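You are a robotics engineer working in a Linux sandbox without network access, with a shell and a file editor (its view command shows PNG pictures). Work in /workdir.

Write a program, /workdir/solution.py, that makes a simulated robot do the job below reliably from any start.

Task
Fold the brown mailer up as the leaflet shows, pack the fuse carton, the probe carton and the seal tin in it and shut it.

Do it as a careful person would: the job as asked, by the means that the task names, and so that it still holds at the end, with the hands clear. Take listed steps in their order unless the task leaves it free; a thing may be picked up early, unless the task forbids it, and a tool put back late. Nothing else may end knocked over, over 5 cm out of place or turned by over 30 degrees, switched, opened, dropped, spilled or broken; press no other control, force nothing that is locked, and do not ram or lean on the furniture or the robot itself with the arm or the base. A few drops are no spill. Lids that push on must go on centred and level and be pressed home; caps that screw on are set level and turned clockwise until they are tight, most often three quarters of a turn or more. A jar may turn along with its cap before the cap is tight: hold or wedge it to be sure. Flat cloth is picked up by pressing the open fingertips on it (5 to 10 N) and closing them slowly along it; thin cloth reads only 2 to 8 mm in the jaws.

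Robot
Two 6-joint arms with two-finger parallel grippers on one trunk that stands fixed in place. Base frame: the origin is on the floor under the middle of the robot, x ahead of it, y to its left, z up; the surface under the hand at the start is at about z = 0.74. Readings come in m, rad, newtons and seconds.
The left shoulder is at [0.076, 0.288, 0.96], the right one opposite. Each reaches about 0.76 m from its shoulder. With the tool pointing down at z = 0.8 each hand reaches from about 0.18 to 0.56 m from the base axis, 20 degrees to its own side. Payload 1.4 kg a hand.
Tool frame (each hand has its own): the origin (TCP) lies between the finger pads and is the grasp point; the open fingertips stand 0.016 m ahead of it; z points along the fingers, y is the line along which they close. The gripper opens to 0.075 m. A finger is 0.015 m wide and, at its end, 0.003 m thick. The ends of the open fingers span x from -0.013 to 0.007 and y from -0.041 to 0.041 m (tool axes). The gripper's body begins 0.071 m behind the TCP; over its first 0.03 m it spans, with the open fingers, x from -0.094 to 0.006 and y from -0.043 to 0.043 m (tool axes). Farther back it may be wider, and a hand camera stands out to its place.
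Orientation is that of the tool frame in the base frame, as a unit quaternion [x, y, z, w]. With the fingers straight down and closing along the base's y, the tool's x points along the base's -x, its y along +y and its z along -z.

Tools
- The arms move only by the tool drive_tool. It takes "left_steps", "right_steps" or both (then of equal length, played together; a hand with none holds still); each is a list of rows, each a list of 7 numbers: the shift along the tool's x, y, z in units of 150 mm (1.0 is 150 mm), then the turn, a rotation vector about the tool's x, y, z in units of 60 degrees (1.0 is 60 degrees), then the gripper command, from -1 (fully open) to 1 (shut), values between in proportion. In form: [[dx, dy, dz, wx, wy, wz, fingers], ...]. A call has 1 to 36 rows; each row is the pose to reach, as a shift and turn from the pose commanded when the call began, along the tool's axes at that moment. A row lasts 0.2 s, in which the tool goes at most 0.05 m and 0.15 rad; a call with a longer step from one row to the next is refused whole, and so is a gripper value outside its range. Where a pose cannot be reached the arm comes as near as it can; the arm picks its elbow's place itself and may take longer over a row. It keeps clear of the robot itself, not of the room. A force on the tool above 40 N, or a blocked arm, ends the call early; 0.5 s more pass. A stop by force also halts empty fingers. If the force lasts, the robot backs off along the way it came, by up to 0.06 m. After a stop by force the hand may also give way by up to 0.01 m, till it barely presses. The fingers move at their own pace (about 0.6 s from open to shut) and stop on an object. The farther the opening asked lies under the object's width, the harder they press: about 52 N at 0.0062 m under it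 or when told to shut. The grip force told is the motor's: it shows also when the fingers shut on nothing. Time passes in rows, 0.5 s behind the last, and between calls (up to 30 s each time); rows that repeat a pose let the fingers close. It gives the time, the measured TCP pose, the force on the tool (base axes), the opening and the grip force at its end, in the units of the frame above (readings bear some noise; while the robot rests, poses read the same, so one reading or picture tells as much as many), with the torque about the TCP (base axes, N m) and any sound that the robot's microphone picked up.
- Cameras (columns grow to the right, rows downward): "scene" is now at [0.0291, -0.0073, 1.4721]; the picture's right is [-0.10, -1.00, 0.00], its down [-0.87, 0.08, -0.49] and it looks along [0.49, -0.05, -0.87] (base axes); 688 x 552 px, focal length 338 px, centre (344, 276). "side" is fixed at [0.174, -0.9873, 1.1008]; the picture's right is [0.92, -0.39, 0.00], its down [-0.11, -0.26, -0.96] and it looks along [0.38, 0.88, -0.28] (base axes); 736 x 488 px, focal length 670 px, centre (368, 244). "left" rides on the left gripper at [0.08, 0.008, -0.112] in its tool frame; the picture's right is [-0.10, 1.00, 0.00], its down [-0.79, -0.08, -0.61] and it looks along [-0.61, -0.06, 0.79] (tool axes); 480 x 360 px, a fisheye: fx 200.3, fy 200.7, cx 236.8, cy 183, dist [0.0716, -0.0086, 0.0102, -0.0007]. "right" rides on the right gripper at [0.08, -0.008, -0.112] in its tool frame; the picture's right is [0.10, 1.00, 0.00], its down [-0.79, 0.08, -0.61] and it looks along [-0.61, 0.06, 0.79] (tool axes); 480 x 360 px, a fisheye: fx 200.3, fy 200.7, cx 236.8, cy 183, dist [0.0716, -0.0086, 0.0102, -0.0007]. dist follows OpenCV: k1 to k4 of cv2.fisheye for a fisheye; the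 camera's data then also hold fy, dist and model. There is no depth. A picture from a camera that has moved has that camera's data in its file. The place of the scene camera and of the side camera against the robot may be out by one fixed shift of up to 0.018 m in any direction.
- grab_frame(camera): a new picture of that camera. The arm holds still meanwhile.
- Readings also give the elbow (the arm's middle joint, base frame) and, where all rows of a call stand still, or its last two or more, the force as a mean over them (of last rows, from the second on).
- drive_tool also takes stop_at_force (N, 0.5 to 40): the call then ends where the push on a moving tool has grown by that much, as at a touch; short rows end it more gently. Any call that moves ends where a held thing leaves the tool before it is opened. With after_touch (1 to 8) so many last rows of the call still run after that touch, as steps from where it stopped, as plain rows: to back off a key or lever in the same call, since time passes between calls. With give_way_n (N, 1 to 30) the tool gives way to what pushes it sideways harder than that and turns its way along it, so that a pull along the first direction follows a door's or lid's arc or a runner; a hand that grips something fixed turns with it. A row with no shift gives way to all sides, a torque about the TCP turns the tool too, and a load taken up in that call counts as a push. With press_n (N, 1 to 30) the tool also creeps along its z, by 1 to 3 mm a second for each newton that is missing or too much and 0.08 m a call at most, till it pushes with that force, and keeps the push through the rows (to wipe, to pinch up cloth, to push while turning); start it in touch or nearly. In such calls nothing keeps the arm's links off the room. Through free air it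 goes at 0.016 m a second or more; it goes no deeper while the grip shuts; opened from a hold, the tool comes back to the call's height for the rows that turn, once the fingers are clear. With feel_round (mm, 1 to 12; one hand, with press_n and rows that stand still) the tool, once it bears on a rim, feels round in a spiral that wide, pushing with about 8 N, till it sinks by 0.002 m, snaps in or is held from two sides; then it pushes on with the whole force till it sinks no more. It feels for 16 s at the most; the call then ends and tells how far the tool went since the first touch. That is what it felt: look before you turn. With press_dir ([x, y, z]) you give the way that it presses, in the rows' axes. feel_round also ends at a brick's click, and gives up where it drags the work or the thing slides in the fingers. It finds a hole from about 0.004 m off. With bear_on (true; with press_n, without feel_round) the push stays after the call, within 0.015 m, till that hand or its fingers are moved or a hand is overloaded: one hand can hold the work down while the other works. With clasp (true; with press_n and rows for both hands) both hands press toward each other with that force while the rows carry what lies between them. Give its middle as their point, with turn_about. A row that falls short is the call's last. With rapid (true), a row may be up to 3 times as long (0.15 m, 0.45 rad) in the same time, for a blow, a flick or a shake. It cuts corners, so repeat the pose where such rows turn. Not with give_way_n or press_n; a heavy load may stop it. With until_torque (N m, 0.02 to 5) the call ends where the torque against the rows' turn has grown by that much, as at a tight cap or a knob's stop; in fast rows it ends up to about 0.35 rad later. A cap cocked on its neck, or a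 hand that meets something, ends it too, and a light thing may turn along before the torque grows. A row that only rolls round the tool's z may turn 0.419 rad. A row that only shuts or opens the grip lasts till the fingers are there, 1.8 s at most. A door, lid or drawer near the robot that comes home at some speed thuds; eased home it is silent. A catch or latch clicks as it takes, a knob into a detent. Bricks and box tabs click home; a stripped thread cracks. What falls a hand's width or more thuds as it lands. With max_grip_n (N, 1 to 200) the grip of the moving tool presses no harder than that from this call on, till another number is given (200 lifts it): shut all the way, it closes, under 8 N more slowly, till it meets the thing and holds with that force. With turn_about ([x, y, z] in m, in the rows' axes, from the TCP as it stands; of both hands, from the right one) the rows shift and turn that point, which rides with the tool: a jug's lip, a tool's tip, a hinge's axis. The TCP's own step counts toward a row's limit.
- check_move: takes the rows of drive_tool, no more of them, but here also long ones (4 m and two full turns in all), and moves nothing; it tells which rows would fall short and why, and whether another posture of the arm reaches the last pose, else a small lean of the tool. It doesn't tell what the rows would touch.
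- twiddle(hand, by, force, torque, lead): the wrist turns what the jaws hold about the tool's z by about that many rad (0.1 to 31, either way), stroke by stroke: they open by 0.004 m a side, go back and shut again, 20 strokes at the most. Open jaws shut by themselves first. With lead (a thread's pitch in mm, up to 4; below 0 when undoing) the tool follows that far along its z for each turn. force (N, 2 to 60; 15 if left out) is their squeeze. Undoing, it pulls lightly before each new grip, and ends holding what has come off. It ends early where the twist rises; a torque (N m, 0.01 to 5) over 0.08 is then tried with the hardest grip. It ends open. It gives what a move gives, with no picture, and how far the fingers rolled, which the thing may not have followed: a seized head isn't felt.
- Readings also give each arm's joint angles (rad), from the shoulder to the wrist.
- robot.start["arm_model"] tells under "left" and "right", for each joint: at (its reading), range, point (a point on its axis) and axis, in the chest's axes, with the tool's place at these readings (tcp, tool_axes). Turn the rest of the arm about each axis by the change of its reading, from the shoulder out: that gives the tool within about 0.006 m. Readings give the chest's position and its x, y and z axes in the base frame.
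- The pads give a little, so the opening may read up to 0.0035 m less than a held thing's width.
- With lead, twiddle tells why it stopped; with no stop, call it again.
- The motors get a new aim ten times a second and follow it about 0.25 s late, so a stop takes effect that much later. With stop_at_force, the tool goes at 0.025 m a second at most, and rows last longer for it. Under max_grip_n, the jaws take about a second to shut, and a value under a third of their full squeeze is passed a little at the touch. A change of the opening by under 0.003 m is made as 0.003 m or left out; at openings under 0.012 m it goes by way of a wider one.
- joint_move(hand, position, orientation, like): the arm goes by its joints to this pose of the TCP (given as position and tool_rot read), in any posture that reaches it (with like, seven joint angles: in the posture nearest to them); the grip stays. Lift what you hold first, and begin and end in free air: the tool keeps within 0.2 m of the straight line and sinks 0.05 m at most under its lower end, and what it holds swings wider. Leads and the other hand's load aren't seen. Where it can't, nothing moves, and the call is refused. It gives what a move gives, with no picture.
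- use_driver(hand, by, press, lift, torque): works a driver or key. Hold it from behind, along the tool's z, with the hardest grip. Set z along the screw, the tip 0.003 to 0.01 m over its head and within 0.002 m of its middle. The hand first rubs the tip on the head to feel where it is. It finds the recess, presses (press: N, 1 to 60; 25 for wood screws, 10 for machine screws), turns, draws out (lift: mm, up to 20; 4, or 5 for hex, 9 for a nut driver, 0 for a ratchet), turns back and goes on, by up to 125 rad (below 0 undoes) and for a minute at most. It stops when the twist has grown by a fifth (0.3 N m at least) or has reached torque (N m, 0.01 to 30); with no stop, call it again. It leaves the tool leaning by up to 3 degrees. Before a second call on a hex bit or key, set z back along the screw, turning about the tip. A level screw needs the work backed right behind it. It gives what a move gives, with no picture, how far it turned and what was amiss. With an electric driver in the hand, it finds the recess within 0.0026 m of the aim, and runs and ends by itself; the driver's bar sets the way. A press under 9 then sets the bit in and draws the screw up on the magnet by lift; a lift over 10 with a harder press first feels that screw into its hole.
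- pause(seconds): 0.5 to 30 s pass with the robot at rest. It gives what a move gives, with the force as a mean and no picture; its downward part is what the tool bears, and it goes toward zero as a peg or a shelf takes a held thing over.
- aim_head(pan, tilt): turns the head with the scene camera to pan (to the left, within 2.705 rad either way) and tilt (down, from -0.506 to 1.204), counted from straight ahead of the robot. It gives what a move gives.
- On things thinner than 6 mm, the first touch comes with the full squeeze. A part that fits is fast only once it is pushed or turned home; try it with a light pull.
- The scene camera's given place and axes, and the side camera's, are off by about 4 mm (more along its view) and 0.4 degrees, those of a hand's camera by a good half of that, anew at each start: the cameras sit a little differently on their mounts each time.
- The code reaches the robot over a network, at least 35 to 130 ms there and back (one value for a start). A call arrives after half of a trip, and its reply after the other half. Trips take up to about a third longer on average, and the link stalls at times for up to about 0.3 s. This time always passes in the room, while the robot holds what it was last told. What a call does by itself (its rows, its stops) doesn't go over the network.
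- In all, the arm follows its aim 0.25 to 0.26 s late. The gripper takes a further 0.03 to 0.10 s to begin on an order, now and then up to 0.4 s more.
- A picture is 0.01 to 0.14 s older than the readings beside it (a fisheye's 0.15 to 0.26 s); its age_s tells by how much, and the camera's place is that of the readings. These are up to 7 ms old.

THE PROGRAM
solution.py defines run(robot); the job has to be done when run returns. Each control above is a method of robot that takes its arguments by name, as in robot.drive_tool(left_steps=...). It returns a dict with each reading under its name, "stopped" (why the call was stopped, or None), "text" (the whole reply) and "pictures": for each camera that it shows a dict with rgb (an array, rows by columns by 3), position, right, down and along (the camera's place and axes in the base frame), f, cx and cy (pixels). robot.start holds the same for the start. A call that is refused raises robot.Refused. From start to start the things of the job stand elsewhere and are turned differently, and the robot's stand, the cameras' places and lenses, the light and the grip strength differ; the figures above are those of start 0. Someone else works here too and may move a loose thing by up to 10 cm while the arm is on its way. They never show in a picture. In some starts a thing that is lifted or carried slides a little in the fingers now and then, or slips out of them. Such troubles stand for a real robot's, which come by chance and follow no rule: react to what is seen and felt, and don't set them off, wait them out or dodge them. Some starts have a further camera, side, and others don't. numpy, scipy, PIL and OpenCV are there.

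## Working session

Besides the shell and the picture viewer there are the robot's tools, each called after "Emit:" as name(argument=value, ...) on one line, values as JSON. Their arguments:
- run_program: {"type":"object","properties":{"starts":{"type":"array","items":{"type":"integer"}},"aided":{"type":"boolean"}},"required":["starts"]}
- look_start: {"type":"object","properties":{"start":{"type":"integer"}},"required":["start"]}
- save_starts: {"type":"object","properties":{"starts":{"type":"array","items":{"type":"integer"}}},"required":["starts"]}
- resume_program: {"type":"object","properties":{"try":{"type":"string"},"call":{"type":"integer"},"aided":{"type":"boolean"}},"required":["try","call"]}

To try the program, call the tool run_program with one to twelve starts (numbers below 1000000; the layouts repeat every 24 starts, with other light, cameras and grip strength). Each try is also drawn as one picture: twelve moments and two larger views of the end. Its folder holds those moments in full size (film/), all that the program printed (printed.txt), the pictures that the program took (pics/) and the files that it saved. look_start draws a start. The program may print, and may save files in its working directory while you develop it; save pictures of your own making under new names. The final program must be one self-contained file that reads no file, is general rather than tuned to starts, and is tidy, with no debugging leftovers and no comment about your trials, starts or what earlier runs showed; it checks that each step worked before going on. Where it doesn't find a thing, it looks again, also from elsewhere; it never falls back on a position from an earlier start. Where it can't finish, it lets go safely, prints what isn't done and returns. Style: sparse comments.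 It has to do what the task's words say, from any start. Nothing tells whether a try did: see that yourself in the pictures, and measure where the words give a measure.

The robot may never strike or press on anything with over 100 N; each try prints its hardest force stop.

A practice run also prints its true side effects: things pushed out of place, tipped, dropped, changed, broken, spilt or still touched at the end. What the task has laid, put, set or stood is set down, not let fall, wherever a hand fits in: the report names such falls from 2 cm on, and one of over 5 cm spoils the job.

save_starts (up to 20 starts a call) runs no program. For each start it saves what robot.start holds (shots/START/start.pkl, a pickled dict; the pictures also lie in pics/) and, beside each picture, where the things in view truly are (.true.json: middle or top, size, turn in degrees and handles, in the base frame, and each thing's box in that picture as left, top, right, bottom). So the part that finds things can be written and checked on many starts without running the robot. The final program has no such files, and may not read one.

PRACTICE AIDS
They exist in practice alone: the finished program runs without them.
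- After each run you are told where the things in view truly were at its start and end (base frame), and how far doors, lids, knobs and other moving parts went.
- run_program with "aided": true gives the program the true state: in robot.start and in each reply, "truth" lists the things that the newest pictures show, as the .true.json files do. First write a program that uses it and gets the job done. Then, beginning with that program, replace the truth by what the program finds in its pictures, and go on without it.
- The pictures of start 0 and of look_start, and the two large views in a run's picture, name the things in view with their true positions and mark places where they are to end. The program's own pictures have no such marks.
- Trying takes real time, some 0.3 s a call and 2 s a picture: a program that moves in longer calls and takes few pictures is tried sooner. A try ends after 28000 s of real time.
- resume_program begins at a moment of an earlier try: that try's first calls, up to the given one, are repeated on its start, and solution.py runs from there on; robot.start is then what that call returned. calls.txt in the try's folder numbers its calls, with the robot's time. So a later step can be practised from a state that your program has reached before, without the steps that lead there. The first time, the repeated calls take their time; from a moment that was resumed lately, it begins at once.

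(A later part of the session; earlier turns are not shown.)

```bash
cd /workdir; cat solution.py; ls dev dev/src; wc -l dev/src/*; ls runs | tail -8; cat dev/mk.sh; cat dev/harness.py
```

```text
exec(open('/workdir/dev/harness.py').read())
def run(robot):
    drive(robot)
dev:
__pycache__
env.py
geo.py
harness.py
kin.py
lib0.py
mk.sh
mm.py
mock.py
mont.py
o.sh
o2.sh
o_close.py
o_front.py
o_press.py
o_roll.py
o_roll2.py
o_side.py
old_break_top.txt
opt.py
src
src_0230
stands.json
stiff.py
t.py
t_cal.py
t_cal2.py
t_cal3.py
t_find.py
t_fit.py
t_lag.py
t_learn.py
t_outline.py
t_starts.py
table.py

dev/src:
a_geom.py
b_card.py
c_body.py
d_vision.py
e_find.py
e_motion.py
f_eyes.py
g_bench.py
h_fold.py
j_close.py
k_pack.py
z_job.py
   178 dev/src/a_geom.py
   110 dev/src/b_card.py
   130 dev/src/c_body.py
   207 dev/src/d_vision.py
   181 dev/src/e_find.py
   316 dev/src/e_motion.py
    61 dev/src/f_eyes.py
   261 dev/src/g_bench.py
   275 dev/src/h_fold.py
   111 dev/src/j_close.py
   206 dev/src/k_pack.py
   340 dev/src/z_job.py
  2376 total
044_start23
045_start23
046_start23
047_start23
048_start0
048_start10
048_start23
048_start7
#!/bin/bash
# mock several starts, two at a time
cd /workdir/dev; printf '%s\n' "$@" | xargs -P2 -I{} sh -c 'OMP_NUM_THREADS=1 DOG=400 timeout 420 python3 mock.py {} 2>&1 | grep -v "^stand\|stroke.*room [0-9]" | tail -6 | sed "s/^/{}: /" > /tmp/mk_{}.txt'; for s in "$@"; do cat /tmp/mk_$s.txt; done
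# development harness: exec'd by solution.py during experiments
import builtins
exec(open('/workdir/dev/env.py').read())
_out=open('out.txt','w')
def log(*a): builtins.print(*a,file=_out,flush=True)
class Proxy:
    def __init__(s,robot,n=0): s._r=robot; s.start=robot.start; s.n=n; s.Refused=robot.Refused; s.rec=[]; s.truth=robot.start.get('truth'); s.t=robot.start.get('time_s',0)
    def __getattr__(s,k):
        f=getattr(s._r,k)
        def call(**a):
            r=f(**a); s.n+=1; s.t=r.get('time_s',s.t)
            if r.get('truth'): s.truth=r['truth']
            s.rec.append((s.n,k,a,r))
            if k in('drive_tool','pause','joint_move'):
                for l in r['text'].split('\n'):
                    if not any(w in l for w in('_position','_rot','_force:','_torque','_width','_joint','_elbow','chest','head pan','time_s','joints allow','mean force','mean torque','stops so far')): log(f'   ![{s.n}]',l[:220])
            return r
        return call
    def save(s): pickle.dump((s.start,s.rec),open('log.pkl','wb'))
import signal,threading
def watchdog(seconds):
    def bark():
        import faulthandler
        log('WATCHDOG'); faulthandler.dump_traceback(file=_out); os._exit(3)
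    t=threading.Timer(seconds,bark); t.daemon=True; t.start()
watchdog(float(os.environ.get('DOG',6000)))
def checkpoint(job,name,**extra):
    r=job.robot; job.robot=job.rig.robot=None; pics=job.__dict__.pop('pics',None)
    pickle.dump((r.n,dump_state(job),extra),open(f'cp_{name}.pkl','wb')); job.robot=job.rig.robot=r; job.pics=pics; log(f'== checkpoint {name} call {r.n} t={r.t:.0f}')
def dump_state(o):
    if type(o).__name__ in('Bench','Folder','Job','Rig','Eyes','Arm','Aim','Mailer','Chain','Item'): return ('OBJ',type(o).__name__,{k:dump_state(v) for k,v in vars(o).items() if k not in('rig','left','right','reply') or type(o).__name__ in('Bench','Folder','Job')})
    if isinstance(o,dict): return {k:dump_state(v) for k,v in o.items()}
    if isinstance(o,list): return [dump_state(v) for v in o]
    return o
def load_state(o):
    if isinstance(o,tuple) and len(o)==3 and isinstance(o[0],str) and o[0]=='OBJ':
        c=globals().get('Job',Folder) if o[1] in('Bench','Folder','Job') else globals()[o[1]];x=c.__new__(c);x.__dict__.update({k:load_state(v) for k,v in o[2].items()});return x
    if isinstance(o,dict): return {k:load_state(v) for k,v in o.items()}
    if isinstance(o,list): return [load_state(v) for v in o]
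    return o
def restore(robot,path):
    n,state,extra=pickle.load(open('/workdir/runs/'+path+'.pkl','rb'));job=load_state(state)
    job.robot=job.rig.robot=Proxy(robot,n);job.eyes.rig=job.rig;job.rig.left,job.rig.right=job.rig.arms.values();job.extra=extra;job.rig.__dict__.setdefault('clicks',0);job.rig.recovering=False;[a.__dict__.setdefault('unsure',False) for a in job.rig.arms.values()];return job
def tell(job,tag='',cam='scene',grab=True):
    if grab: job.robot.grab_frame(camera=cam)
    T={t['name']:t for t in job.robot.truth};b=T.get('brown mailer',{})
    log(f'[{job.robot.n}]',tag,'box',[round(1000*v) for v in b.get('centre',[])],b.get('yaw'),b.get('tilt'),' '.join(f"{SHORT[k[13:]]}={t['now']:.0f}" for k,t in T.items() if 'now' in t and abs(t['now'])>.6))
    return {SHORT[k[13:]]:t['now'] for k,t in T.items() if 'now' in t}
def say(job,arm,tag=''):
    B=inv(job.box.T);R=B[:3,:3]
    log(f'[{job.robot.n}]',tag,arm.name[0],'at',apply(B,arm.spot()),'off',R@(arm.spot()-arm.aim.spot()),'push',R@arm.push(),'felt',-R@arm.felt[:3],'w %.1f'%arm.width)
def _note(job,tag,arm=None,cam=None):
    if arm: say(job,arm,tag)
    if not job.robot.truth: return
    if tag=='found':
        T={t['name']:t for t in job.robot.truth}
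        log(f'[{job.robot.n}] found',' | '.join(f"{i.name[:4]} "+('None' if i.T is None else f"{i.T[:2,3]} {yaw_of(i.T):.0f}{' IN'+str(apply(inv(job.box.T),i.T[:3,3])) if i.packed else ''}")+(f" ({[round(1000*v) for v in T[i.name]['centre']]} {T[i.name].get('yaw')} {T[i.name].get('tilt')})" if i.name in T else '') for i in job.items))
    elif arm and not os.environ.get('QUICK'): tell(job,tag,cam or arm.name)
    elif not arm: log(f'[{job.robot.n}] -- {tag}')
Folder.note=_note
print=log
def drive(robot,first=0,last=99,cp=None,prepare=None):
    import traceback
    job=restore(robot,cp) if cp else Job(Proxy(robot));t0=time.time()
    if prepare: prepare(job)
    try:
        for i,(name,f) in enumerate(job.stages()):
            if first<=i<=last:
                f();checkpoint(job,str(i+1));log('== DONE',i,name,f'real {time.time()-t0:.0f}')
                if i==0: log('stand',job.stand[:2,3],yaw_of(job.stand),'limits',np.array(job.limits).ravel(),'doubt',[round(job.eyes.doubt(a,a.chain.ik(pose((400,0,760),axes(-EZ,-EX)))),1) for a in job.rig.arms.values()])
    except Exception as e:
        log('== FAILED',name,repr(e)); log(''.join(traceback.format_tb(e.__traceback__)[-1 if isinstance(e,Failed) else -4:]))
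        try: job.robot.grab_frame(camera='side' if 'side' in job.robot.start['pictures'] else 'scene'); job.park()
        except Exception as e: log('park',repr(e))
    return job
_stroke=Bench.stroke
def stance_of(job,R,mirror=1):
    z,x=job.box.T[:3,:3].T@R[:,2],job.box.T[:3,:3].T@R[:,0];c=x-z*x[2]/z[2]
    return tuple(int(round(v)) for v in(np.degrees(np.arctan2(z[1],mirror*z[0])),np.degrees(np.arccos(-z[2])),np.degrees(np.arctan2(c[1],mirror*c[0]))))
def _logged_stroke(job,arm,stations,keys,*a,**k):
    try: return _stroke(job,arm,stations,keys,*a,**k)
    finally:
        if job.last_room[0]<4 or job.last_room[1]>25:
            log('   stroke',arm.name,'room %.0f bend %.0f'%job.last_room,[stance_of(job,R) for R in keys])
            if os.environ.get('SEARCH'): search(job,arm,stations,keys)
def search(job,arm,stations,keys):
    rng=np.random.default_rng(0);idx=np.linspace(0,len(stations)-1,len(keys)).round().astype(int);found=[]
    def rooms(ks): return [job.room(arm,p(R),th) for (p,th),R in zip(stations,between(ks,len(stations)))]
    log('      nominal',np.array(rooms(keys)))
    for i,R0 in zip(idx,keys):
        c=[]
        for _ in range(1500):
            R=job.axes(1,(rng.uniform(-180,180),75*rng.random()**.7,rng.uniform(-180,180)))[0];r=job.room(arm,stations[i][0](R),stations[i][1])
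            c.append((min(r,16)-.03*gap(pose(R=R),pose(R=R0))[1],round(r),stance_of(job,R)))
        log('      key',i,[x[1:] for x in sorted(c,reverse=True)[:4]])
Bench.stroke=_logged_stroke
def compare(job,tag=''):
    T={t['name']:t for t in job.robot.truth or []};tr={SHORT[k[13:]]:t['now'] for k,t in T.items() if 'now' in t};b=job.box
    log(f'[{job.robot.n}] fit {tag} m={b.match:.2f} n={sum(b.seen.values()):.0f}',b.T[:3,3],'%.1f'%yaw_of(b.T),'| true',[round(1000*v) for v in T.get('brown mailer',{}).get('centre',[])],T.get('brown mailer',{}).get('yaw'),' '.join(f'{k}={b.angles[k]:.0f}~{b.doubt[k]:.0f}({tr.get(k,np.nan):.0f})' for k in b.doubt if b.doubt[k]>1.5 or abs(b.angles[k]-tr.get(k,b.angles[k]))>3 or k in job.asked))
    for p in job.pics: cv2.imwrite(f'fit_{job.robot.n}_{p.name}.jpg',overlay(p,b,2)[...,::-1],[cv2.IMWRITE_JPEG_QUALITY,88])
_look=Bench.look
def _logged_look(job,*a,**k):
    b=_look(job,*a,**k);job.asked=list(k.get('scan') or [])+list(k.get('loose') or [])
    compare(job)
    return b
Bench.look=_logged_look

_travel=Rig.travel
def _logged_travel(rig,arm,goal,things,margin=15.):
    try: return _travel(rig,arm,goal,things,margin)
    except Failed:
        for tag,aim in(('from',arm.aim),('to',goal)):
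            q=arm.chain.ik(aim.T)
            if q is None: log('   travel',tag,'no ik',aim.T[:3,3]); continue
            S=Shape(arm.chain,q,aim.width);log('   travel',tag,aim.T[:3,3],np.degrees(q).round(),'slack %.0f furn %.0f things %.0f partner %.0f'%(arm.chain.slack(q),S.from_furniture(),S.from_balls(things),S.from_balls(rig.other(arm).shape().balls())))
        raise
Rig.travel=_logged_travel
```

Emit:
run_program(starts=[8,9,16,17,20,11,0,23], aided=true)

```text
start 8: the program ran to its end; ended at 539 s after 277 calls; force stops 1, the hardest at 40 N; side effects: none; picture: runs/049_start8/film.png
truly, at the start (base frame, m): brown mailer middle [0.282, -0.017, 0.741], turned -88.0 degrees; fuse carton middle [0.285, 0.321, 0.748], turned 32.0 degrees; brown mailer inside top [0.286, -0.017, 0.743], turned -88.0 degrees; probe carton middle [0.457, 0.304, 0.75], turned 3.0 degrees; seal tin middle [0.26, -0.413, 0.748], turned 148.0 degrees; brown mailer front wall middle [0.187, -0.02, 0.741], turned to 0.0 degrees (shut 90.0, open 0.0); brown mailer right outer wall middle [0.287, -0.149, 0.741], turned to 0.0 degrees (shut 90.0, open 0.0); brown mailer right front ear middle [0.193, -0.143, 0.741], turned to -0.0 degrees (shut 90.0, open 0.0); brown mailer back wall middle [0.378, -0.013, 0.741], turned to -0.0 degrees (shut 90.0, open 0.0); brown mailer right wall top middle [0.288, -0.186, 0.741], turned to 0.0 degrees (shut 90.0, open 0.0); brown mailer right back ear middle [0.381, -0.136, 0.741], turned to 0.0 degrees (shut 90.0, open 0.0); brown mailer left outer wall middle [0.277, 0.116, 0.741], turned to 0.0 degrees (shut 90.0, open 0.0); brown mailer left wall top middle [0.276, 0.153, 0.741], turned to 0.0 degrees (shut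 90.0, open 0.0); brown mailer left front ear middle [0.183, 0.102, 0.741], turned to -0.0 degrees (shut 90.0, open 0.0); brown mailer left inner wall middle [0.274, 0.19, 0.741], turned to 0.0 degrees (shut 90.0, open 0.0); brown mailer right inner wall middle [0.29, -0.223, 0.741], turned to 0.0 degrees (shut 90.0, open 0.0)
truly, at the end (base frame, m): brown mailer middle [0.422, 0.003, 0.741], turned -90.0 degrees; fuse carton middle [0.323, 0.385, 0.748], turned 18.0 degrees; brown mailer inside top [0.426, 0.003, 0.743], turned -90.0 degrees; probe carton middle [0.323, 0.483, 0.75], turned 34.0 degrees; seal tin middle [0.26, -0.413, 0.748], turned 148.0 degrees; brown mailer left inner wall middle [0.423, 0.21, 0.742], turned to 0.0 degrees (shut 90.0, open 0.0)
truly, parts that move: brown mailer front wall turns from 90 (shut) to 0 (open) degrees: 0 at the start, 0 to 11.4 on the way, 11.3 at the end; brown mailer right outer wall turns from 90 (shut) to 0 (open) degrees: 0 at the start, 0 to 0 on the way, 0 at the end; brown mailer right front ear turns from 90 (shut) to 0 (open) degrees: -0 at the start, -0 to -0 on the way, 0 at the end; brown mailer back wall turns from 90 (shut) to 0 (open) degrees: -0 at the start, -0 to 139.6 on the way, 81.8 at the end; brown mailer right wall top turns from 90 (shut) to 0 (open) degrees: 0 at the start, 0 to 0 on the way, -0 at the end; brown mailer right back ear turns from 90 (shut) to 0 (open) degrees: 0 at the start, -9.7 to 0.1 on the way, -1.1 at the end; brown mailer left outer wall turns from 90 (shut) to 0 (open) degrees: 0 at the start, 0 to 0.4 on the way, 0.3 at the end; brown mailer left wall top turns from 90 (shut) to 0 (open) degrees: 0 at the start, -0.1 to 0 on the way, -0.1 at the end

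start 9: the program ran to its end; ended at 132 s after 87 calls; force stops 0; side effects: none; picture: runs/049_start9/film.png
truly, at the start (base frame, m): brown mailer middle [0.401, 0.232, 0.741], turned -126.0 degrees; fuse carton middle [0.446, 0.515, 0.748], turned 44.0 degrees; brown mailer inside top [0.404, 0.229, 0.743], turned -126.0 degrees; probe carton middle [0.246, 0.407, 0.75], turned 86.0 degrees; seal tin middle [0.457, -0.159, 0.748], turned -41.0 degrees; brown mailer right inner wall middle [0.28, 0.064, 0.741], turned to 0.0 degrees (shut 90.0, open 0.0); brown mailer right wall top middle [0.301, 0.094, 0.741], turned to 0.0 degrees (shut 90.0, open 0.0); brown mailer front wall middle [0.324, 0.288, 0.741], turned to 0.0 degrees (shut 90.0, open 0.0); brown mailer right outer wall middle [0.323, 0.124, 0.741], turned to 0.0 degrees (shut 90.0, open 0.0); brown mailer left front ear middle [0.397, 0.386, 0.741], turned to -0.0 degrees (shut 90.0, open 0.0); brown mailer right back ear middle [0.405, 0.077, 0.741], turned to 0.0 degrees (shut 90.0, open 0.0); brown mailer right front ear middle [0.253, 0.188, 0.741], turned to -0.0 degrees (shut 90.0, open 0.0); brown mailer left outer wall middle [0.479, 0.339, 0.741], turned to 0.0 degrees (shut 90.0, open 0.0); brown mailer right lid wing middle [0.489, 0.029, 0.741], turned to 0.0 degrees (shut 90.0, open 0.0); brown mailer left wall top middle [0.501, 0.369, 0.741], turned to 0.0 degrees (shut 90.0, open 0.0); brown mailer left inner wall middle [0.522, 0.399, 0.741], turned to 0.0 degrees (shut 90.0, open 0.0)
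truly, at the end (base frame, m): brown mailer middle [0.401, 0.232, 0.741], turned -126.0 degrees; fuse carton middle [0.446, 0.515, 0.748], turned 44.0 degrees; brown mailer inside top [0.404, 0.229, 0.743], turned -126.0 degrees; probe carton middle [0.304, 0.484, 0.75], turned 38.0 degrees; seal tin middle [0.341, -0.404, 0.748], turned -63.0 degrees; brown mailer left front ear middle [0.397, 0.386, 0.741], turned to -0.0 degrees (shut 90.0, open 0.0); brown mailer front wall middle [0.324, 0.288, 0.741], turned to 0.0 degrees (shut 90.0, open 0.0); brown mailer left outer wall middle [0.479, 0.339, 0.741], turned to 0.0 degrees (shut 90.0, open 0.0); brown mailer left wall top middle [0.501, 0.369, 0.741], turned to 0.0 degrees (shut 90.0, open 0.0); brown mailer left inner wall middle [0.522, 0.399, 0.741], turned to 0.0 degrees (shut 90.0, open 0.0); brown mailer right front ear middle [0.253, 0.188, 0.741], turned to -0.0 degrees (shut 90.0, open 0.0)
truly, parts that move: brown mailer right inner wall turns from 90 (shut) to 0 (open) degrees: 0 at the start, 0 to 0 on the way, 0 at the end; brown mailer right wall top turns from 90 (shut) to 0 (open) degrees: 0 at the start, 0 to 0 on the way, 0 at the end; brown mailer front wall turns from 90 (shut) to 0 (open) degrees: 0 at the start, 0 to 0 on the way, 0 at the end; brown mailer right outer wall turns from 90 (shut) to 0 (open) degrees: 0 at the start, 0 to 0 on the way, 0 at the end; brown mailer left front ear turns from 90 (shut) to 0 (open) degrees: -0 at the start, -0 to -0 on the way, -0 at the end; brown mailer right back ear turns from 90 (shut) to 0 (open) degrees: 0 at the start, 0 to 0 on the way, 0 at the end; brown mailer right front ear turns from 90 (shut) to 0 (open) degrees: -0 at the start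, -0 to -0 on the way, -0 at the end; brown mailer left outer wall turns from 90 (shut) to 0 (open) degrees: 0 at the start, 0 to 0 on the way, 0 at the end

start 16: the program ran to its end; ended at 580 s after 361 calls; force stops 7, the hardest at 55 N; side effects: none; picture: runs/049_start16/film.png
truly, at the start (base frame, m): brown mailer middle [0.573, 0.111, 0.741], turned 76.0 degrees; fuse carton middle [0.421, 0.519, 0.748], turned 156.0 degrees; brown mailer inside top [0.569, 0.112, 0.743], turned 76.0 degrees; probe carton middle [0.295, 0.364, 0.75], turned -131.0 degrees; seal tin middle [0.283, -0.132, 0.748], turned -11.0 degrees; brown mailer left lid wing middle [0.362, 0.046, 0.741], turned to 0.0 degrees (shut 90.0, open 0.0); brown mailer tuck flap middle [0.301, 0.177, 0.741], turned to -0.0 degrees (shut 90.0, open 0.0); brown mailer right lid wing middle [0.415, 0.265, 0.741], turned to 0.0 degrees (shut 90.0, open 0.0); brown mailer left back ear middle [0.453, 0.014, 0.741], turned to 0.0 degrees (shut 90.0, open 0.0); brown mailer lid middle [0.389, 0.155, 0.741], turned to -0.0 degrees (shut 90.0, open 0.0); brown mailer back wall middle [0.48, 0.133, 0.741], turned to -0.0 degrees (shut 90.0, open 0.0); brown mailer right back ear middle [0.51, 0.252, 0.741], turned to 0.0 degrees (shut 90.0, open 0.0); brown mailer left wall top middle [0.533, -0.054, 0.741], turned to 0.0 degrees (shut 90.0, open 0.0); brown mailer left inner wall middle [0.524, -0.09, 0.741], turned to 0.0 degrees (shut 90.0, open 0.0); brown mailer left outer wall middle [0.542, -0.018, 0.741], turned to 0.0 degrees (shut 90.0, open 0.0); brown mailer right outer wall middle [0.604, 0.239, 0.741], turned to 0.0 degrees (shut 90.0, open 0.0)
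truly, at the end (base frame, m): brown mailer middle [0.438, -0.081, 0.742], turned 44.0 degrees; fuse carton middle [0.421, 0.519, 0.748], turned 156.0 degrees; brown mailer inside top [0.436, -0.078, 0.743], turned 44.0 degrees; probe carton middle [0.325, 0.394, 0.75], turned -161.0 degrees; seal tin middle [0.346, -0.405, 0.748], turned -93.0 degrees; brown mailer left inner wall middle [0.29, -0.225, 0.742], turned to -0.1 degrees (shut 90.0, open 0.0); brown mailer left wall top middle [0.317, -0.2, 0.742], turned to -0.0 degrees (shut 90.0, open 0.0); brown mailer left front ear middle [0.416, -0.234, 0.742], turned to 0.0 degrees (shut 90.0, open 0.0); brown mailer left outer wall middle [0.343, -0.173, 0.742], turned to 0.1 degrees (shut 90.0, open 0.0)
truly, parts that move: brown mailer left lid wing turns from 90 (shut) to 0 (open) degrees: 0 at the start, 0 to 0.1 on the way, 0.1 at the end; brown mailer tuck flap turns from 90 (shut) to 0 (open) degrees: -0 at the start, -0.2 to -0 on the way, -0.2 at the end; brown mailer right lid wing turns from 90 (shut) to 0 (open) degrees: 0 at the start, 0 to 57.6 on the way, 27 at the end; brown mailer left back ear turns from 90 (shut) to 0 (open) degrees: 0 at the start, 0 to 0.1 on the way, 0 at the end; brown mailer lid turns from 90 (shut) to 0 (open) degrees: -0 at the start, -0 to 7.2 on the way, 0.3 at the end; brown mailer back wall turns from 90 (shut) to 0 (open) degrees: -0 at the start, -0.4 to 0.2 on the way, -0.4 at the end; brown mailer right back ear turns from 90 (shut) to 0 (open) degrees: 0 at the start, -0.1 to 0.2 on the way, 0.1 at the end; brown mailer left wall top turns from 90 (shut) to 0 (open) degrees: 0 at the start, 0 to 0 on the way, -0 at the end

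start 17: the program ran to its end; ended at 1341 s after 732 calls; force stops 0; side effects: none; picture: runs/049_start17/film.png
truly, at the start (base frame, m): brown mailer middle [0.452, 0.217, 0.741], turned -37.0 degrees; fuse carton middle [0.317, 0.481, 0.748], turned -105.0 degrees; brown mailer inside top [0.454, 0.221, 0.743], turned -37.0 degrees; probe carton middle [0.538, 0.551, 0.75], turned 40.0 degrees; seal tin middle [0.442, -0.254, 0.748], turned -171.0 degrees; brown mailer left inner wall middle [0.286, 0.341, 0.741], turned to 0.0 degrees (shut 90.0, open 0.0); brown mailer left wall top middle [0.316, 0.319, 0.741], turned to 0.0 degrees (shut 90.0, open 0.0); brown mailer left outer wall middle [0.346, 0.297, 0.741], turned to 0.0 degrees (shut 90.0, open 0.0); brown mailer left front ear middle [0.297, 0.215, 0.741], turned to -0.0 degrees (shut 90.0, open 0.0); brown mailer front wall middle [0.395, 0.141, 0.741], turned to 0.0 degrees (shut 90.0, open 0.0); brown mailer left back ear middle [0.41, 0.366, 0.741], turned to 0.0 degrees (shut 90.0, open 0.0); brown mailer right front ear middle [0.494, 0.069, 0.741], turned to -0.0 degrees (shut 90.0, open 0.0); brown mailer back wall middle [0.509, 0.294, 0.741], turned to -0.0 degrees (shut 90.0, open 0.0); brown mailer left lid wing middle [0.475, 0.437, 0.741], turned to 0.0 degrees (shut 90.0, open 0.0); brown mailer right outer wall middle [0.558, 0.138, 0.741], turned to 0.0 degrees (shut 90.0, open 0.0); brown mailer right wall top middle [0.588, 0.116, 0.741], turned to 0.0 degrees (shut 90.0, open 0.0)
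truly, at the end (base frame, m): brown mailer middle [0.397, 0.002, 0.741], turned -89.0 degrees; fuse carton middle [0.404, -0.003, 0.751], turned -179.0 degrees; brown mailer inside top [0.401, 0.002, 0.743], turned -89.0 degrees; probe carton middle [0.403, 0.048, 0.753], turned 0.0 degrees; seal tin middle [0.418, -0.043, 0.76], turned -102.0 degrees
truly, parts that move: brown mailer left inner wall turns from 90 (shut) to 0 (open) degrees: 0 at the start, 0 to 106.9 on the way, 90.1 at the end; brown mailer left wall top turns from 90 (shut) to 0 (open) degrees: 0 at the start, 0 to 99.2 on the way, 89.3 at the end; brown mailer left outer wall turns from 90 (shut) to 0 (open) degrees: 0 at the start, 0 to 90.4 on the way, 89.6 at the end; brown mailer left front ear turns from 90 (shut) to 0 (open) degrees: -0 at the start, -1 to 140.8 on the way, 89.5 at the end; brown mailer front wall turns from 90 (shut) to 0 (open) degrees: 0 at the start, 0 to 139 on the way, 89.6 at the end; brown mailer left back ear turns from 90 (shut) to 0 (open) degrees: 0 at the start, -1.2 to 140.4 on the way, 89.6 at the end; brown mailer right front ear turns from 90 (shut) to 0 (open) degrees: -0 at the start, -8.5 to 139.6 on the way, 89.5 at the end; brown mailer back wall turns from 90 (shut) to 0 (open) degrees: -0 at the start, -0 to 138.1 on the way, 90.8 at the end

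start 20: the program ran to its end; ended at 408 s after 233 calls; force stops 0; side effects: none; picture: runs/049_start20/film.png
truly, at the start (base frame, m): brown mailer middle [0.504, 0.062, 0.741], turned 139.0 degrees; fuse carton middle [0.356, 0.361, 0.748], turned -115.0 degrees; brown mailer inside top [0.501, 0.059, 0.743], turned 139.0 degrees; probe carton middle [0.655, 0.267, 0.75], turned -76.0 degrees; seal tin middle [0.575, -0.431, 0.748], turned 88.0 degrees; brown mailer right lid wing middle [0.294, -0.008, 0.741], turned to 0.0 degrees (shut 90.0, open 0.0); brown mailer tuck flap middle [0.32, -0.149, 0.741], turned to -0.0 degrees (shut 90.0, open 0.0); brown mailer lid middle [0.38, -0.081, 0.741], turned to -0.0 degrees (shut 90.0, open 0.0); brown mailer right back ear middle [0.35, 0.071, 0.741], turned to 0.0 degrees (shut 90.0, open 0.0); brown mailer back wall middle [0.441, -0.01, 0.741], turned to -0.0 degrees (shut 90.0, open 0.0); brown mailer left lid wing middle [0.464, -0.155, 0.741], turned to 0.0 degrees (shut 90.0, open 0.0); brown mailer right outer wall middle [0.404, 0.149, 0.741], turned to 0.0 degrees (shut 90.0, open 0.0); brown mailer right wall top middle [0.376, 0.173, 0.741], turned to 0.0 degrees (shut 90.0, open 0.0); brown mailer right inner wall middle [0.348, 0.197, 0.741], turned to 0.0 degrees (shut 90.0, open 0.0); brown mailer left back ear middle [0.535, -0.09, 0.741], turned to 0.0 degrees (shut 90.0, open 0.0); brown mailer left outer wall middle [0.604, -0.025, 0.741], turned to 0.0 degrees (shut 90.0, open 0.0)
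truly, at the end (base frame, m): brown mailer middle [0.394, 0.041, 0.742], turned 176.0 degrees; fuse carton middle [0.362, 0.385, 0.748], turned -164.0 degrees; brown mailer inside top [0.394, 0.037, 0.743], turned 176.0 degrees; probe carton middle [0.655, 0.267, 0.75], turned -76.0 degrees; seal tin middle [0.575, -0.431, 0.748], turned 88.0 degrees; brown mailer tuck flap middle [0.373, -0.238, 0.742], turned to 0.0 degrees (shut 90.0, open 0.0)
truly, parts that move: brown mailer right lid wing turns from 90 (shut) to 0 (open) degrees: 0 at the start, 0 to 0.1 on the way, 0.1 at the end; brown mailer tuck flap turns from 90 (shut) to 0 (open) degrees: -0 at the start, -0 to -0 on the way, 0 at the end; brown mailer lid turns from 90 (shut) to 0 (open) degrees: -0 at the start, -0 to -0 on the way, 0 at the end; brown mailer right back ear turns from 90 (shut) to 0 (open) degrees: 0 at the start, 0 to 0 on the way, 0 at the end; brown mailer back wall turns from 90 (shut) to 0 (open) degrees: -0 at the start, -0 to -0 on the way, 0 at the end; brown mailer left lid wing turns from 90 (shut) to 0 (open) degrees: 0 at the start, 0 to 0.1 on the way, 0.1 at the end; brown mailer right outer wall turns from 90 (shut) to 0 (open) degrees: 0 at the start, 0 to 0 on the way, -0 at the end; brown mailer right wall top turns from 90 (shut) to 0 (open) degrees: 0 at the start, 0 to 0 on the way, 0 at the end

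start 11: the program ran to its end; ended at 782 s after 391 calls; force stops 0; side effects: none; picture: runs/049_start11/film.png
truly, at the start (base frame, m): brown mailer middle [0.398, -0.08, 0.741], turned -75.0 degrees; fuse carton middle [0.554, 0.248, 0.748], turned 60.0 degrees; brown mailer inside top [0.402, -0.079, 0.743], turned -75.0 degrees; probe carton middle [0.395, 0.305, 0.75], turned -78.0 degrees; seal tin middle [0.338, -0.312, 0.748], turned -7.0 degrees; brown mailer front wall middle [0.306, -0.105, 0.741], turned to 0.0 degrees (shut 90.0, open 0.0); brown mailer right front ear middle [0.34, -0.223, 0.741], turned to -0.0 degrees (shut 90.0, open 0.0); brown mailer left inner wall middle [0.343, 0.12, 0.741], turned to 0.0 degrees (shut 90.0, open 0.0); brown mailer left wall top middle [0.353, 0.084, 0.741], turned to 0.0 degrees (shut 90.0, open 0.0); brown mailer right outer wall middle [0.433, -0.207, 0.741], turned to 0.0 degrees (shut 90.0, open 0.0); brown mailer left front ear middle [0.275, 0.013, 0.741], turned to -0.0 degrees (shut 90.0, open 0.0); brown mailer left outer wall middle [0.363, 0.048, 0.741], turned to 0.0 degrees (shut 90.0, open 0.0); brown mailer right wall top middle [0.443, -0.243, 0.741], turned to 0.0 degrees (shut 90.0, open 0.0); brown mailer back wall middle [0.49, -0.054, 0.741], turned to -0.0 degrees (shut 90.0, open 0.0); brown mailer right inner wall middle [0.453, -0.279, 0.741], turned to 0.0 degrees (shut 90.0, open 0.0); brown mailer left back ear middle [0.456, 0.064, 0.741], turned to 0.0 degrees (shut 90.0, open 0.0)
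truly, at the end (base frame, m): brown mailer middle [0.496, 0.003, 0.745], turned -80.0 degrees; fuse carton middle [0.326, 0.488, 0.748], turned 35.0 degrees; brown mailer inside top [0.5, 0.004, 0.746], turned -80.0 degrees; probe carton middle [0.324, 0.39, 0.75], turned -162.0 degrees; seal tin middle [0.336, -0.402, 0.748], turned -28.0 degrees
truly, parts that move: brown mailer front wall turns from 90 (shut) to 0 (open) degrees: 0 at the start, 0 to 48.6 on the way, 26.4 at the end; brown mailer right front ear turns from 90 (shut) to 0 (open) degrees: -0 at the start, -28.8 to 0.1 on the way, -10.3 at the end; brown mailer left inner wall turns from 90 (shut) to 0 (open) degrees: 0 at the start, 0 to 0 on the way, -0 at the end; brown mailer left wall top turns from 90 (shut) to 0 (open) degrees: 0 at the start, 0 to 0.3 on the way, 0.2 at the end; brown mailer right outer wall turns from 90 (shut) to 0 (open) degrees: 0 at the start, 0 to 2.1 on the way, 0.3 at the end; brown mailer left front ear turns from 90 (shut) to 0 (open) degrees: -0 at the start, -0 to -0 on the way, -0 at the end; brown mailer left outer wall turns from 90 (shut) to 0 (open) degrees: 0 at the start, -0.3 to 0.6 on the way, 0.6 at the end; brown mailer right wall top turns from 90 (shut) to 0 (open) degrees: 0 at the start, 0 to 0.2 on the way, 0.2 at the end

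start 0: the program ran to its end; ended at 1211 s after 684 calls; force stops 0; side effects: none; picture: runs/049_start0/film.png
truly, at the start (base frame, m): brown mailer middle [0.439, -0.097, 0.741], turned 163.0 degrees; fuse carton middle [0.487, 0.327, 0.748], turned -27.0 degrees; brown mailer inside top [0.438, -0.1, 0.743], turned 163.0 degrees; probe carton middle [0.5, 0.203, 0.75], turned 37.0 degrees; seal tin middle [0.513, -0.433, 0.748], turned 132.0 degrees; brown mailer right front ear middle [0.348, 0.029, 0.741], turned to -0.0 degrees (shut 90.0, open 0.0); brown mailer right wall top middle [0.276, -0.048, 0.741], turned to 0.0 degrees (shut 90.0, open 0.0); brown mailer right outer wall middle [0.312, -0.059, 0.741], turned to 0.0 degrees (shut 90.0, open 0.0); brown mailer right inner wall middle [0.241, -0.037, 0.741], turned to 0.0 degrees (shut 90.0, open 0.0); brown mailer front wall middle [0.466, -0.005, 0.741], turned to 0.0 degrees (shut 90.0, open 0.0); brown mailer right back ear middle [0.294, -0.152, 0.741], turned to 0.0 degrees (shut 90.0, open 0.0); brown mailer right lid wing middle [0.277, -0.246, 0.741], turned to 0.0 degrees (shut 90.0, open 0.0); brown mailer back wall middle [0.411, -0.188, 0.741], turned to -0.0 degrees (shut 90.0, open 0.0); brown mailer lid middle [0.385, -0.278, 0.741], turned to -0.0 degrees (shut 90.0, open 0.0); brown mailer left front ear middle [0.583, -0.041, 0.741], turned to -0.0 degrees (shut 90.0, open 0.0); brown mailer tuck flap middle [0.359, -0.365, 0.741], turned to -0.0 degrees (shut 90.0, open 0.0)
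truly, at the end (base frame, m): brown mailer middle [0.388, -0.003, 0.741], turned -90.0 degrees; fuse carton middle [0.392, -0.007, 0.751], turned -2.0 degrees; brown mailer inside top [0.392, -0.003, 0.743], turned -90.0 degrees; probe carton middle [0.395, 0.044, 0.753], turned -5.0 degrees; seal tin middle [0.406, -0.048, 0.76], turned -139.0 degrees
truly, parts that move: brown mailer right front ear turns from 90 (shut) to 0 (open) degrees: -0 at the start, -7.1 to 147.1 on the way, 89.5 at the end; brown mailer right wall top turns from 90 (shut) to 0 (open) degrees: 0 at the start, -0.1 to 93.2 on the way, 87.7 at the end; brown mailer right outer wall turns from 90 (shut) to 0 (open) degrees: 0 at the start, 0 to 91.2 on the way, 89.6 at the end; brown mailer right inner wall turns from 90 (shut) to 0 (open) degrees: 0 at the start, -0.1 to 107.3 on the way, 91.7 at the end; brown mailer front wall turns from 90 (shut) to 0 (open) degrees: 0 at the start, 0 to 138.4 on the way, 89.6 at the end; brown mailer right back ear turns from 90 (shut) to 0 (open) degrees: 0 at the start, -5.7 to 141.3 on the way, 89.6 at the end; brown mailer right lid wing turns from 90 (shut) to 0 (open) degrees: 0 at the start, 0 to 167.4 on the way, 99.5 at the end; brown mailer back wall turns from 90 (shut) to 0 (open) degrees: -0 at the start, -0 to 137.6 on the way, 90.8 at the end

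start 23: the program ran to its end; ended at 1115 s after 612 calls; force stops 0; side effects: none; picture: runs/049_start23/film.png
truly, at the start (base frame, m): brown mailer middle [0.431, 0.051, 0.741], turned 2.0 degrees; fuse carton middle [0.232, 0.382, 0.748], turned 14.0 degrees; brown mailer inside top [0.431, 0.055, 0.743], turned 2.0 degrees; probe carton middle [0.26, 0.316, 0.75], turned -177.0 degrees; seal tin middle [0.248, -0.416, 0.748], turned -86.0 degrees; brown mailer left front ear middle [0.311, -0.047, 0.741], turned to -0.0 degrees (shut 90.0, open 0.0); brown mailer left lid wing middle [0.313, 0.237, 0.741], turned to 0.0 degrees (shut 90.0, open 0.0); brown mailer left back ear middle [0.305, 0.141, 0.741], turned to 0.0 degrees (shut 90.0, open 0.0); brown mailer left wall top middle [0.261, 0.046, 0.741], turned to 0.0 degrees (shut 90.0, open 0.0); brown mailer left inner wall middle [0.224, 0.045, 0.741], turned to 0.0 degrees (shut 90.0, open 0.0); brown mailer left outer wall middle [0.298, 0.047, 0.741], turned to 0.0 degrees (shut 90.0, open 0.0); brown mailer lid middle [0.425, 0.24, 0.741], turned to -0.0 degrees (shut 90.0, open 0.0); brown mailer front wall middle [0.433, -0.045, 0.741], turned to 0.0 degrees (shut 90.0, open 0.0); brown mailer back wall middle [0.428, 0.146, 0.741], turned to -0.0 degrees (shut 90.0, open 0.0); brown mailer tuck flap middle [0.423, 0.33, 0.741], turned to -0.0 degrees (shut 90.0, open 0.0); brown mailer right lid wing middle [0.538, 0.244, 0.741], turned to 0.0 degrees (shut 90.0, open 0.0)
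truly, at the end (base frame, m): brown mailer middle [0.394, -0.001, 0.741], turned -91.0 degrees; fuse carton middle [0.232, 0.382, 0.748], turned 14.0 degrees; brown mailer inside top [0.398, -0.001, 0.743], turned -91.0 degrees; probe carton middle [0.394, 0.042, 0.753], turned 178.0 degrees; seal tin middle [0.248, -0.416, 0.748], turned -86.0 degrees
truly, parts that move: brown mailer left front ear turns from 90 (shut) to 0 (open) degrees: -0 at the start, -3.7 to 142.9 on the way, 89.5 at the end; brown mailer left lid wing turns from 90 (shut) to 0 (open) degrees: 0 at the start, 0 to 0.1 on the way, 0.1 at the end; brown mailer left back ear turns from 90 (shut) to 0 (open) degrees: 0 at the start, -1.2 to 141.9 on the way, 89.5 at the end; brown mailer left wall top turns from 90 (shut) to 0 (open) degrees: 0 at the start, 0 to 99.5 on the way, 88.7 at the end; brown mailer left inner wall turns from 90 (shut) to 0 (open) degrees: 0 at the start, 0 to 108.8 on the way, 90.7 at the end; brown mailer left outer wall turns from 90 (shut) to 0 (open) degrees: 0 at the start, 0 to 90.4 on the way, 89.6 at the end; brown mailer lid turns from 90 (shut) to 0 (open) degrees: -0 at the start, -0.1 to 12.7 on the way, -0 at the end; brown mailer front wall turns from 90 (shut) to 0 (open) degrees: 0 at the start, 0 to 137.6 on the way, 89.8 at the end
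```

```bash
cd /workdir; for s in 8 9 16 17 20 11 0 23; do echo "#### $s"; grep "^==" runs/049_start$s/out.txt | grep -v checkpoint | tr '\n' ';' | sed 's/== DONE//g'; echo; grep -A3 FAILED runs/049_start$s/out.txt | tail -3; done
```

```text
#### 8
 0 finding the things real 77; 1 making room real 129; 2 placing the blank real 244; 3 calibrating real 274; 4 the back wall real 502; 5 turning the mailer real 528;== FAILED the front wall Failed('could not fold the front wall');
  File "/workdir/dev/src/z_job.py", line 29, in step
    raise Failed(f"could not {what}")

#### 9
 0 finding the things real 68; 1 making room real 119;== FAILED placing the blank Failed('could not move the mailer');
  File "/workdir/dev/src/z_job.py", line 29, in step
    raise Failed(f"could not {what}")

#### 16
 0 finding the things real 72; 1 making room real 128; 2 placing the blank real 462; 3 calibrating real 488;== FAILED the back wall Failed('could not start the front wall');
  File "/workdir/dev/src/z_job.py", line 29, in step
    raise Failed(f"could not {what}")

#### 17
 0 finding the things real 49; 1 making room real 74; 2 placing the blank real 283; 3 calibrating real 310; 4 the back wall real 575; 5 turning the mailer real 601; 6 the front wall real 674; 7 the right ears real 760; 8 the left ears real 839; 9 the right side real 1076; 10 the left side real 1326; 11 packing real 1482; 12 shutting the lid real 1754;
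#### 20
 0 finding the things real 77; 1 making room real 103;== FAILED placing the blank Failed('could not move the mailer');
  File "/workdir/dev/src/z_job.py", line 29, in step
    raise Failed(f"could not {what}")

#### 11
 0 finding the things real 69; 1 making room real 148; 2 placing the blank real 296; 3 calibrating real 321; 4 the back wall real 548; 5 turning the mailer real 574;== FAILED the front wall Failed('could not fold the front wall');
  File "/workdir/dev/src/z_job.py", line 29, in step
    raise Failed(f"could not {what}")

#### 0
 0 finding the things real 70; 1 making room real 125; 2 placing the blank real 198; 3 calibrating real 222; 4 the back wall real 482; 5 turning the mailer real 508; 6 the front wall real 582; 7 the right ears real 675; 8 the left ears real 752; 9 the right side real 965; 10 the left side real 1210; 11 packing real 1370; 12 shutting the lid real 1642;
#### 23
 0 finding the things real 69; 1 making room real 93; 2 placing the blank real 381; 3 calibrating real 408; 4 the back wall real 681; 5 turning the mailer real 708; 6 the front wall real 780; 7 the right ears real 873; 8 the left ears real 955; 9 the right side real 1174; 10 the left side real 1425;== FAILED packing Failed('could not pack the fuse carton');
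  File "/workdir/dev/src/z_job.py", line 29, in step
    raise Failed(f"could not {what}")
```

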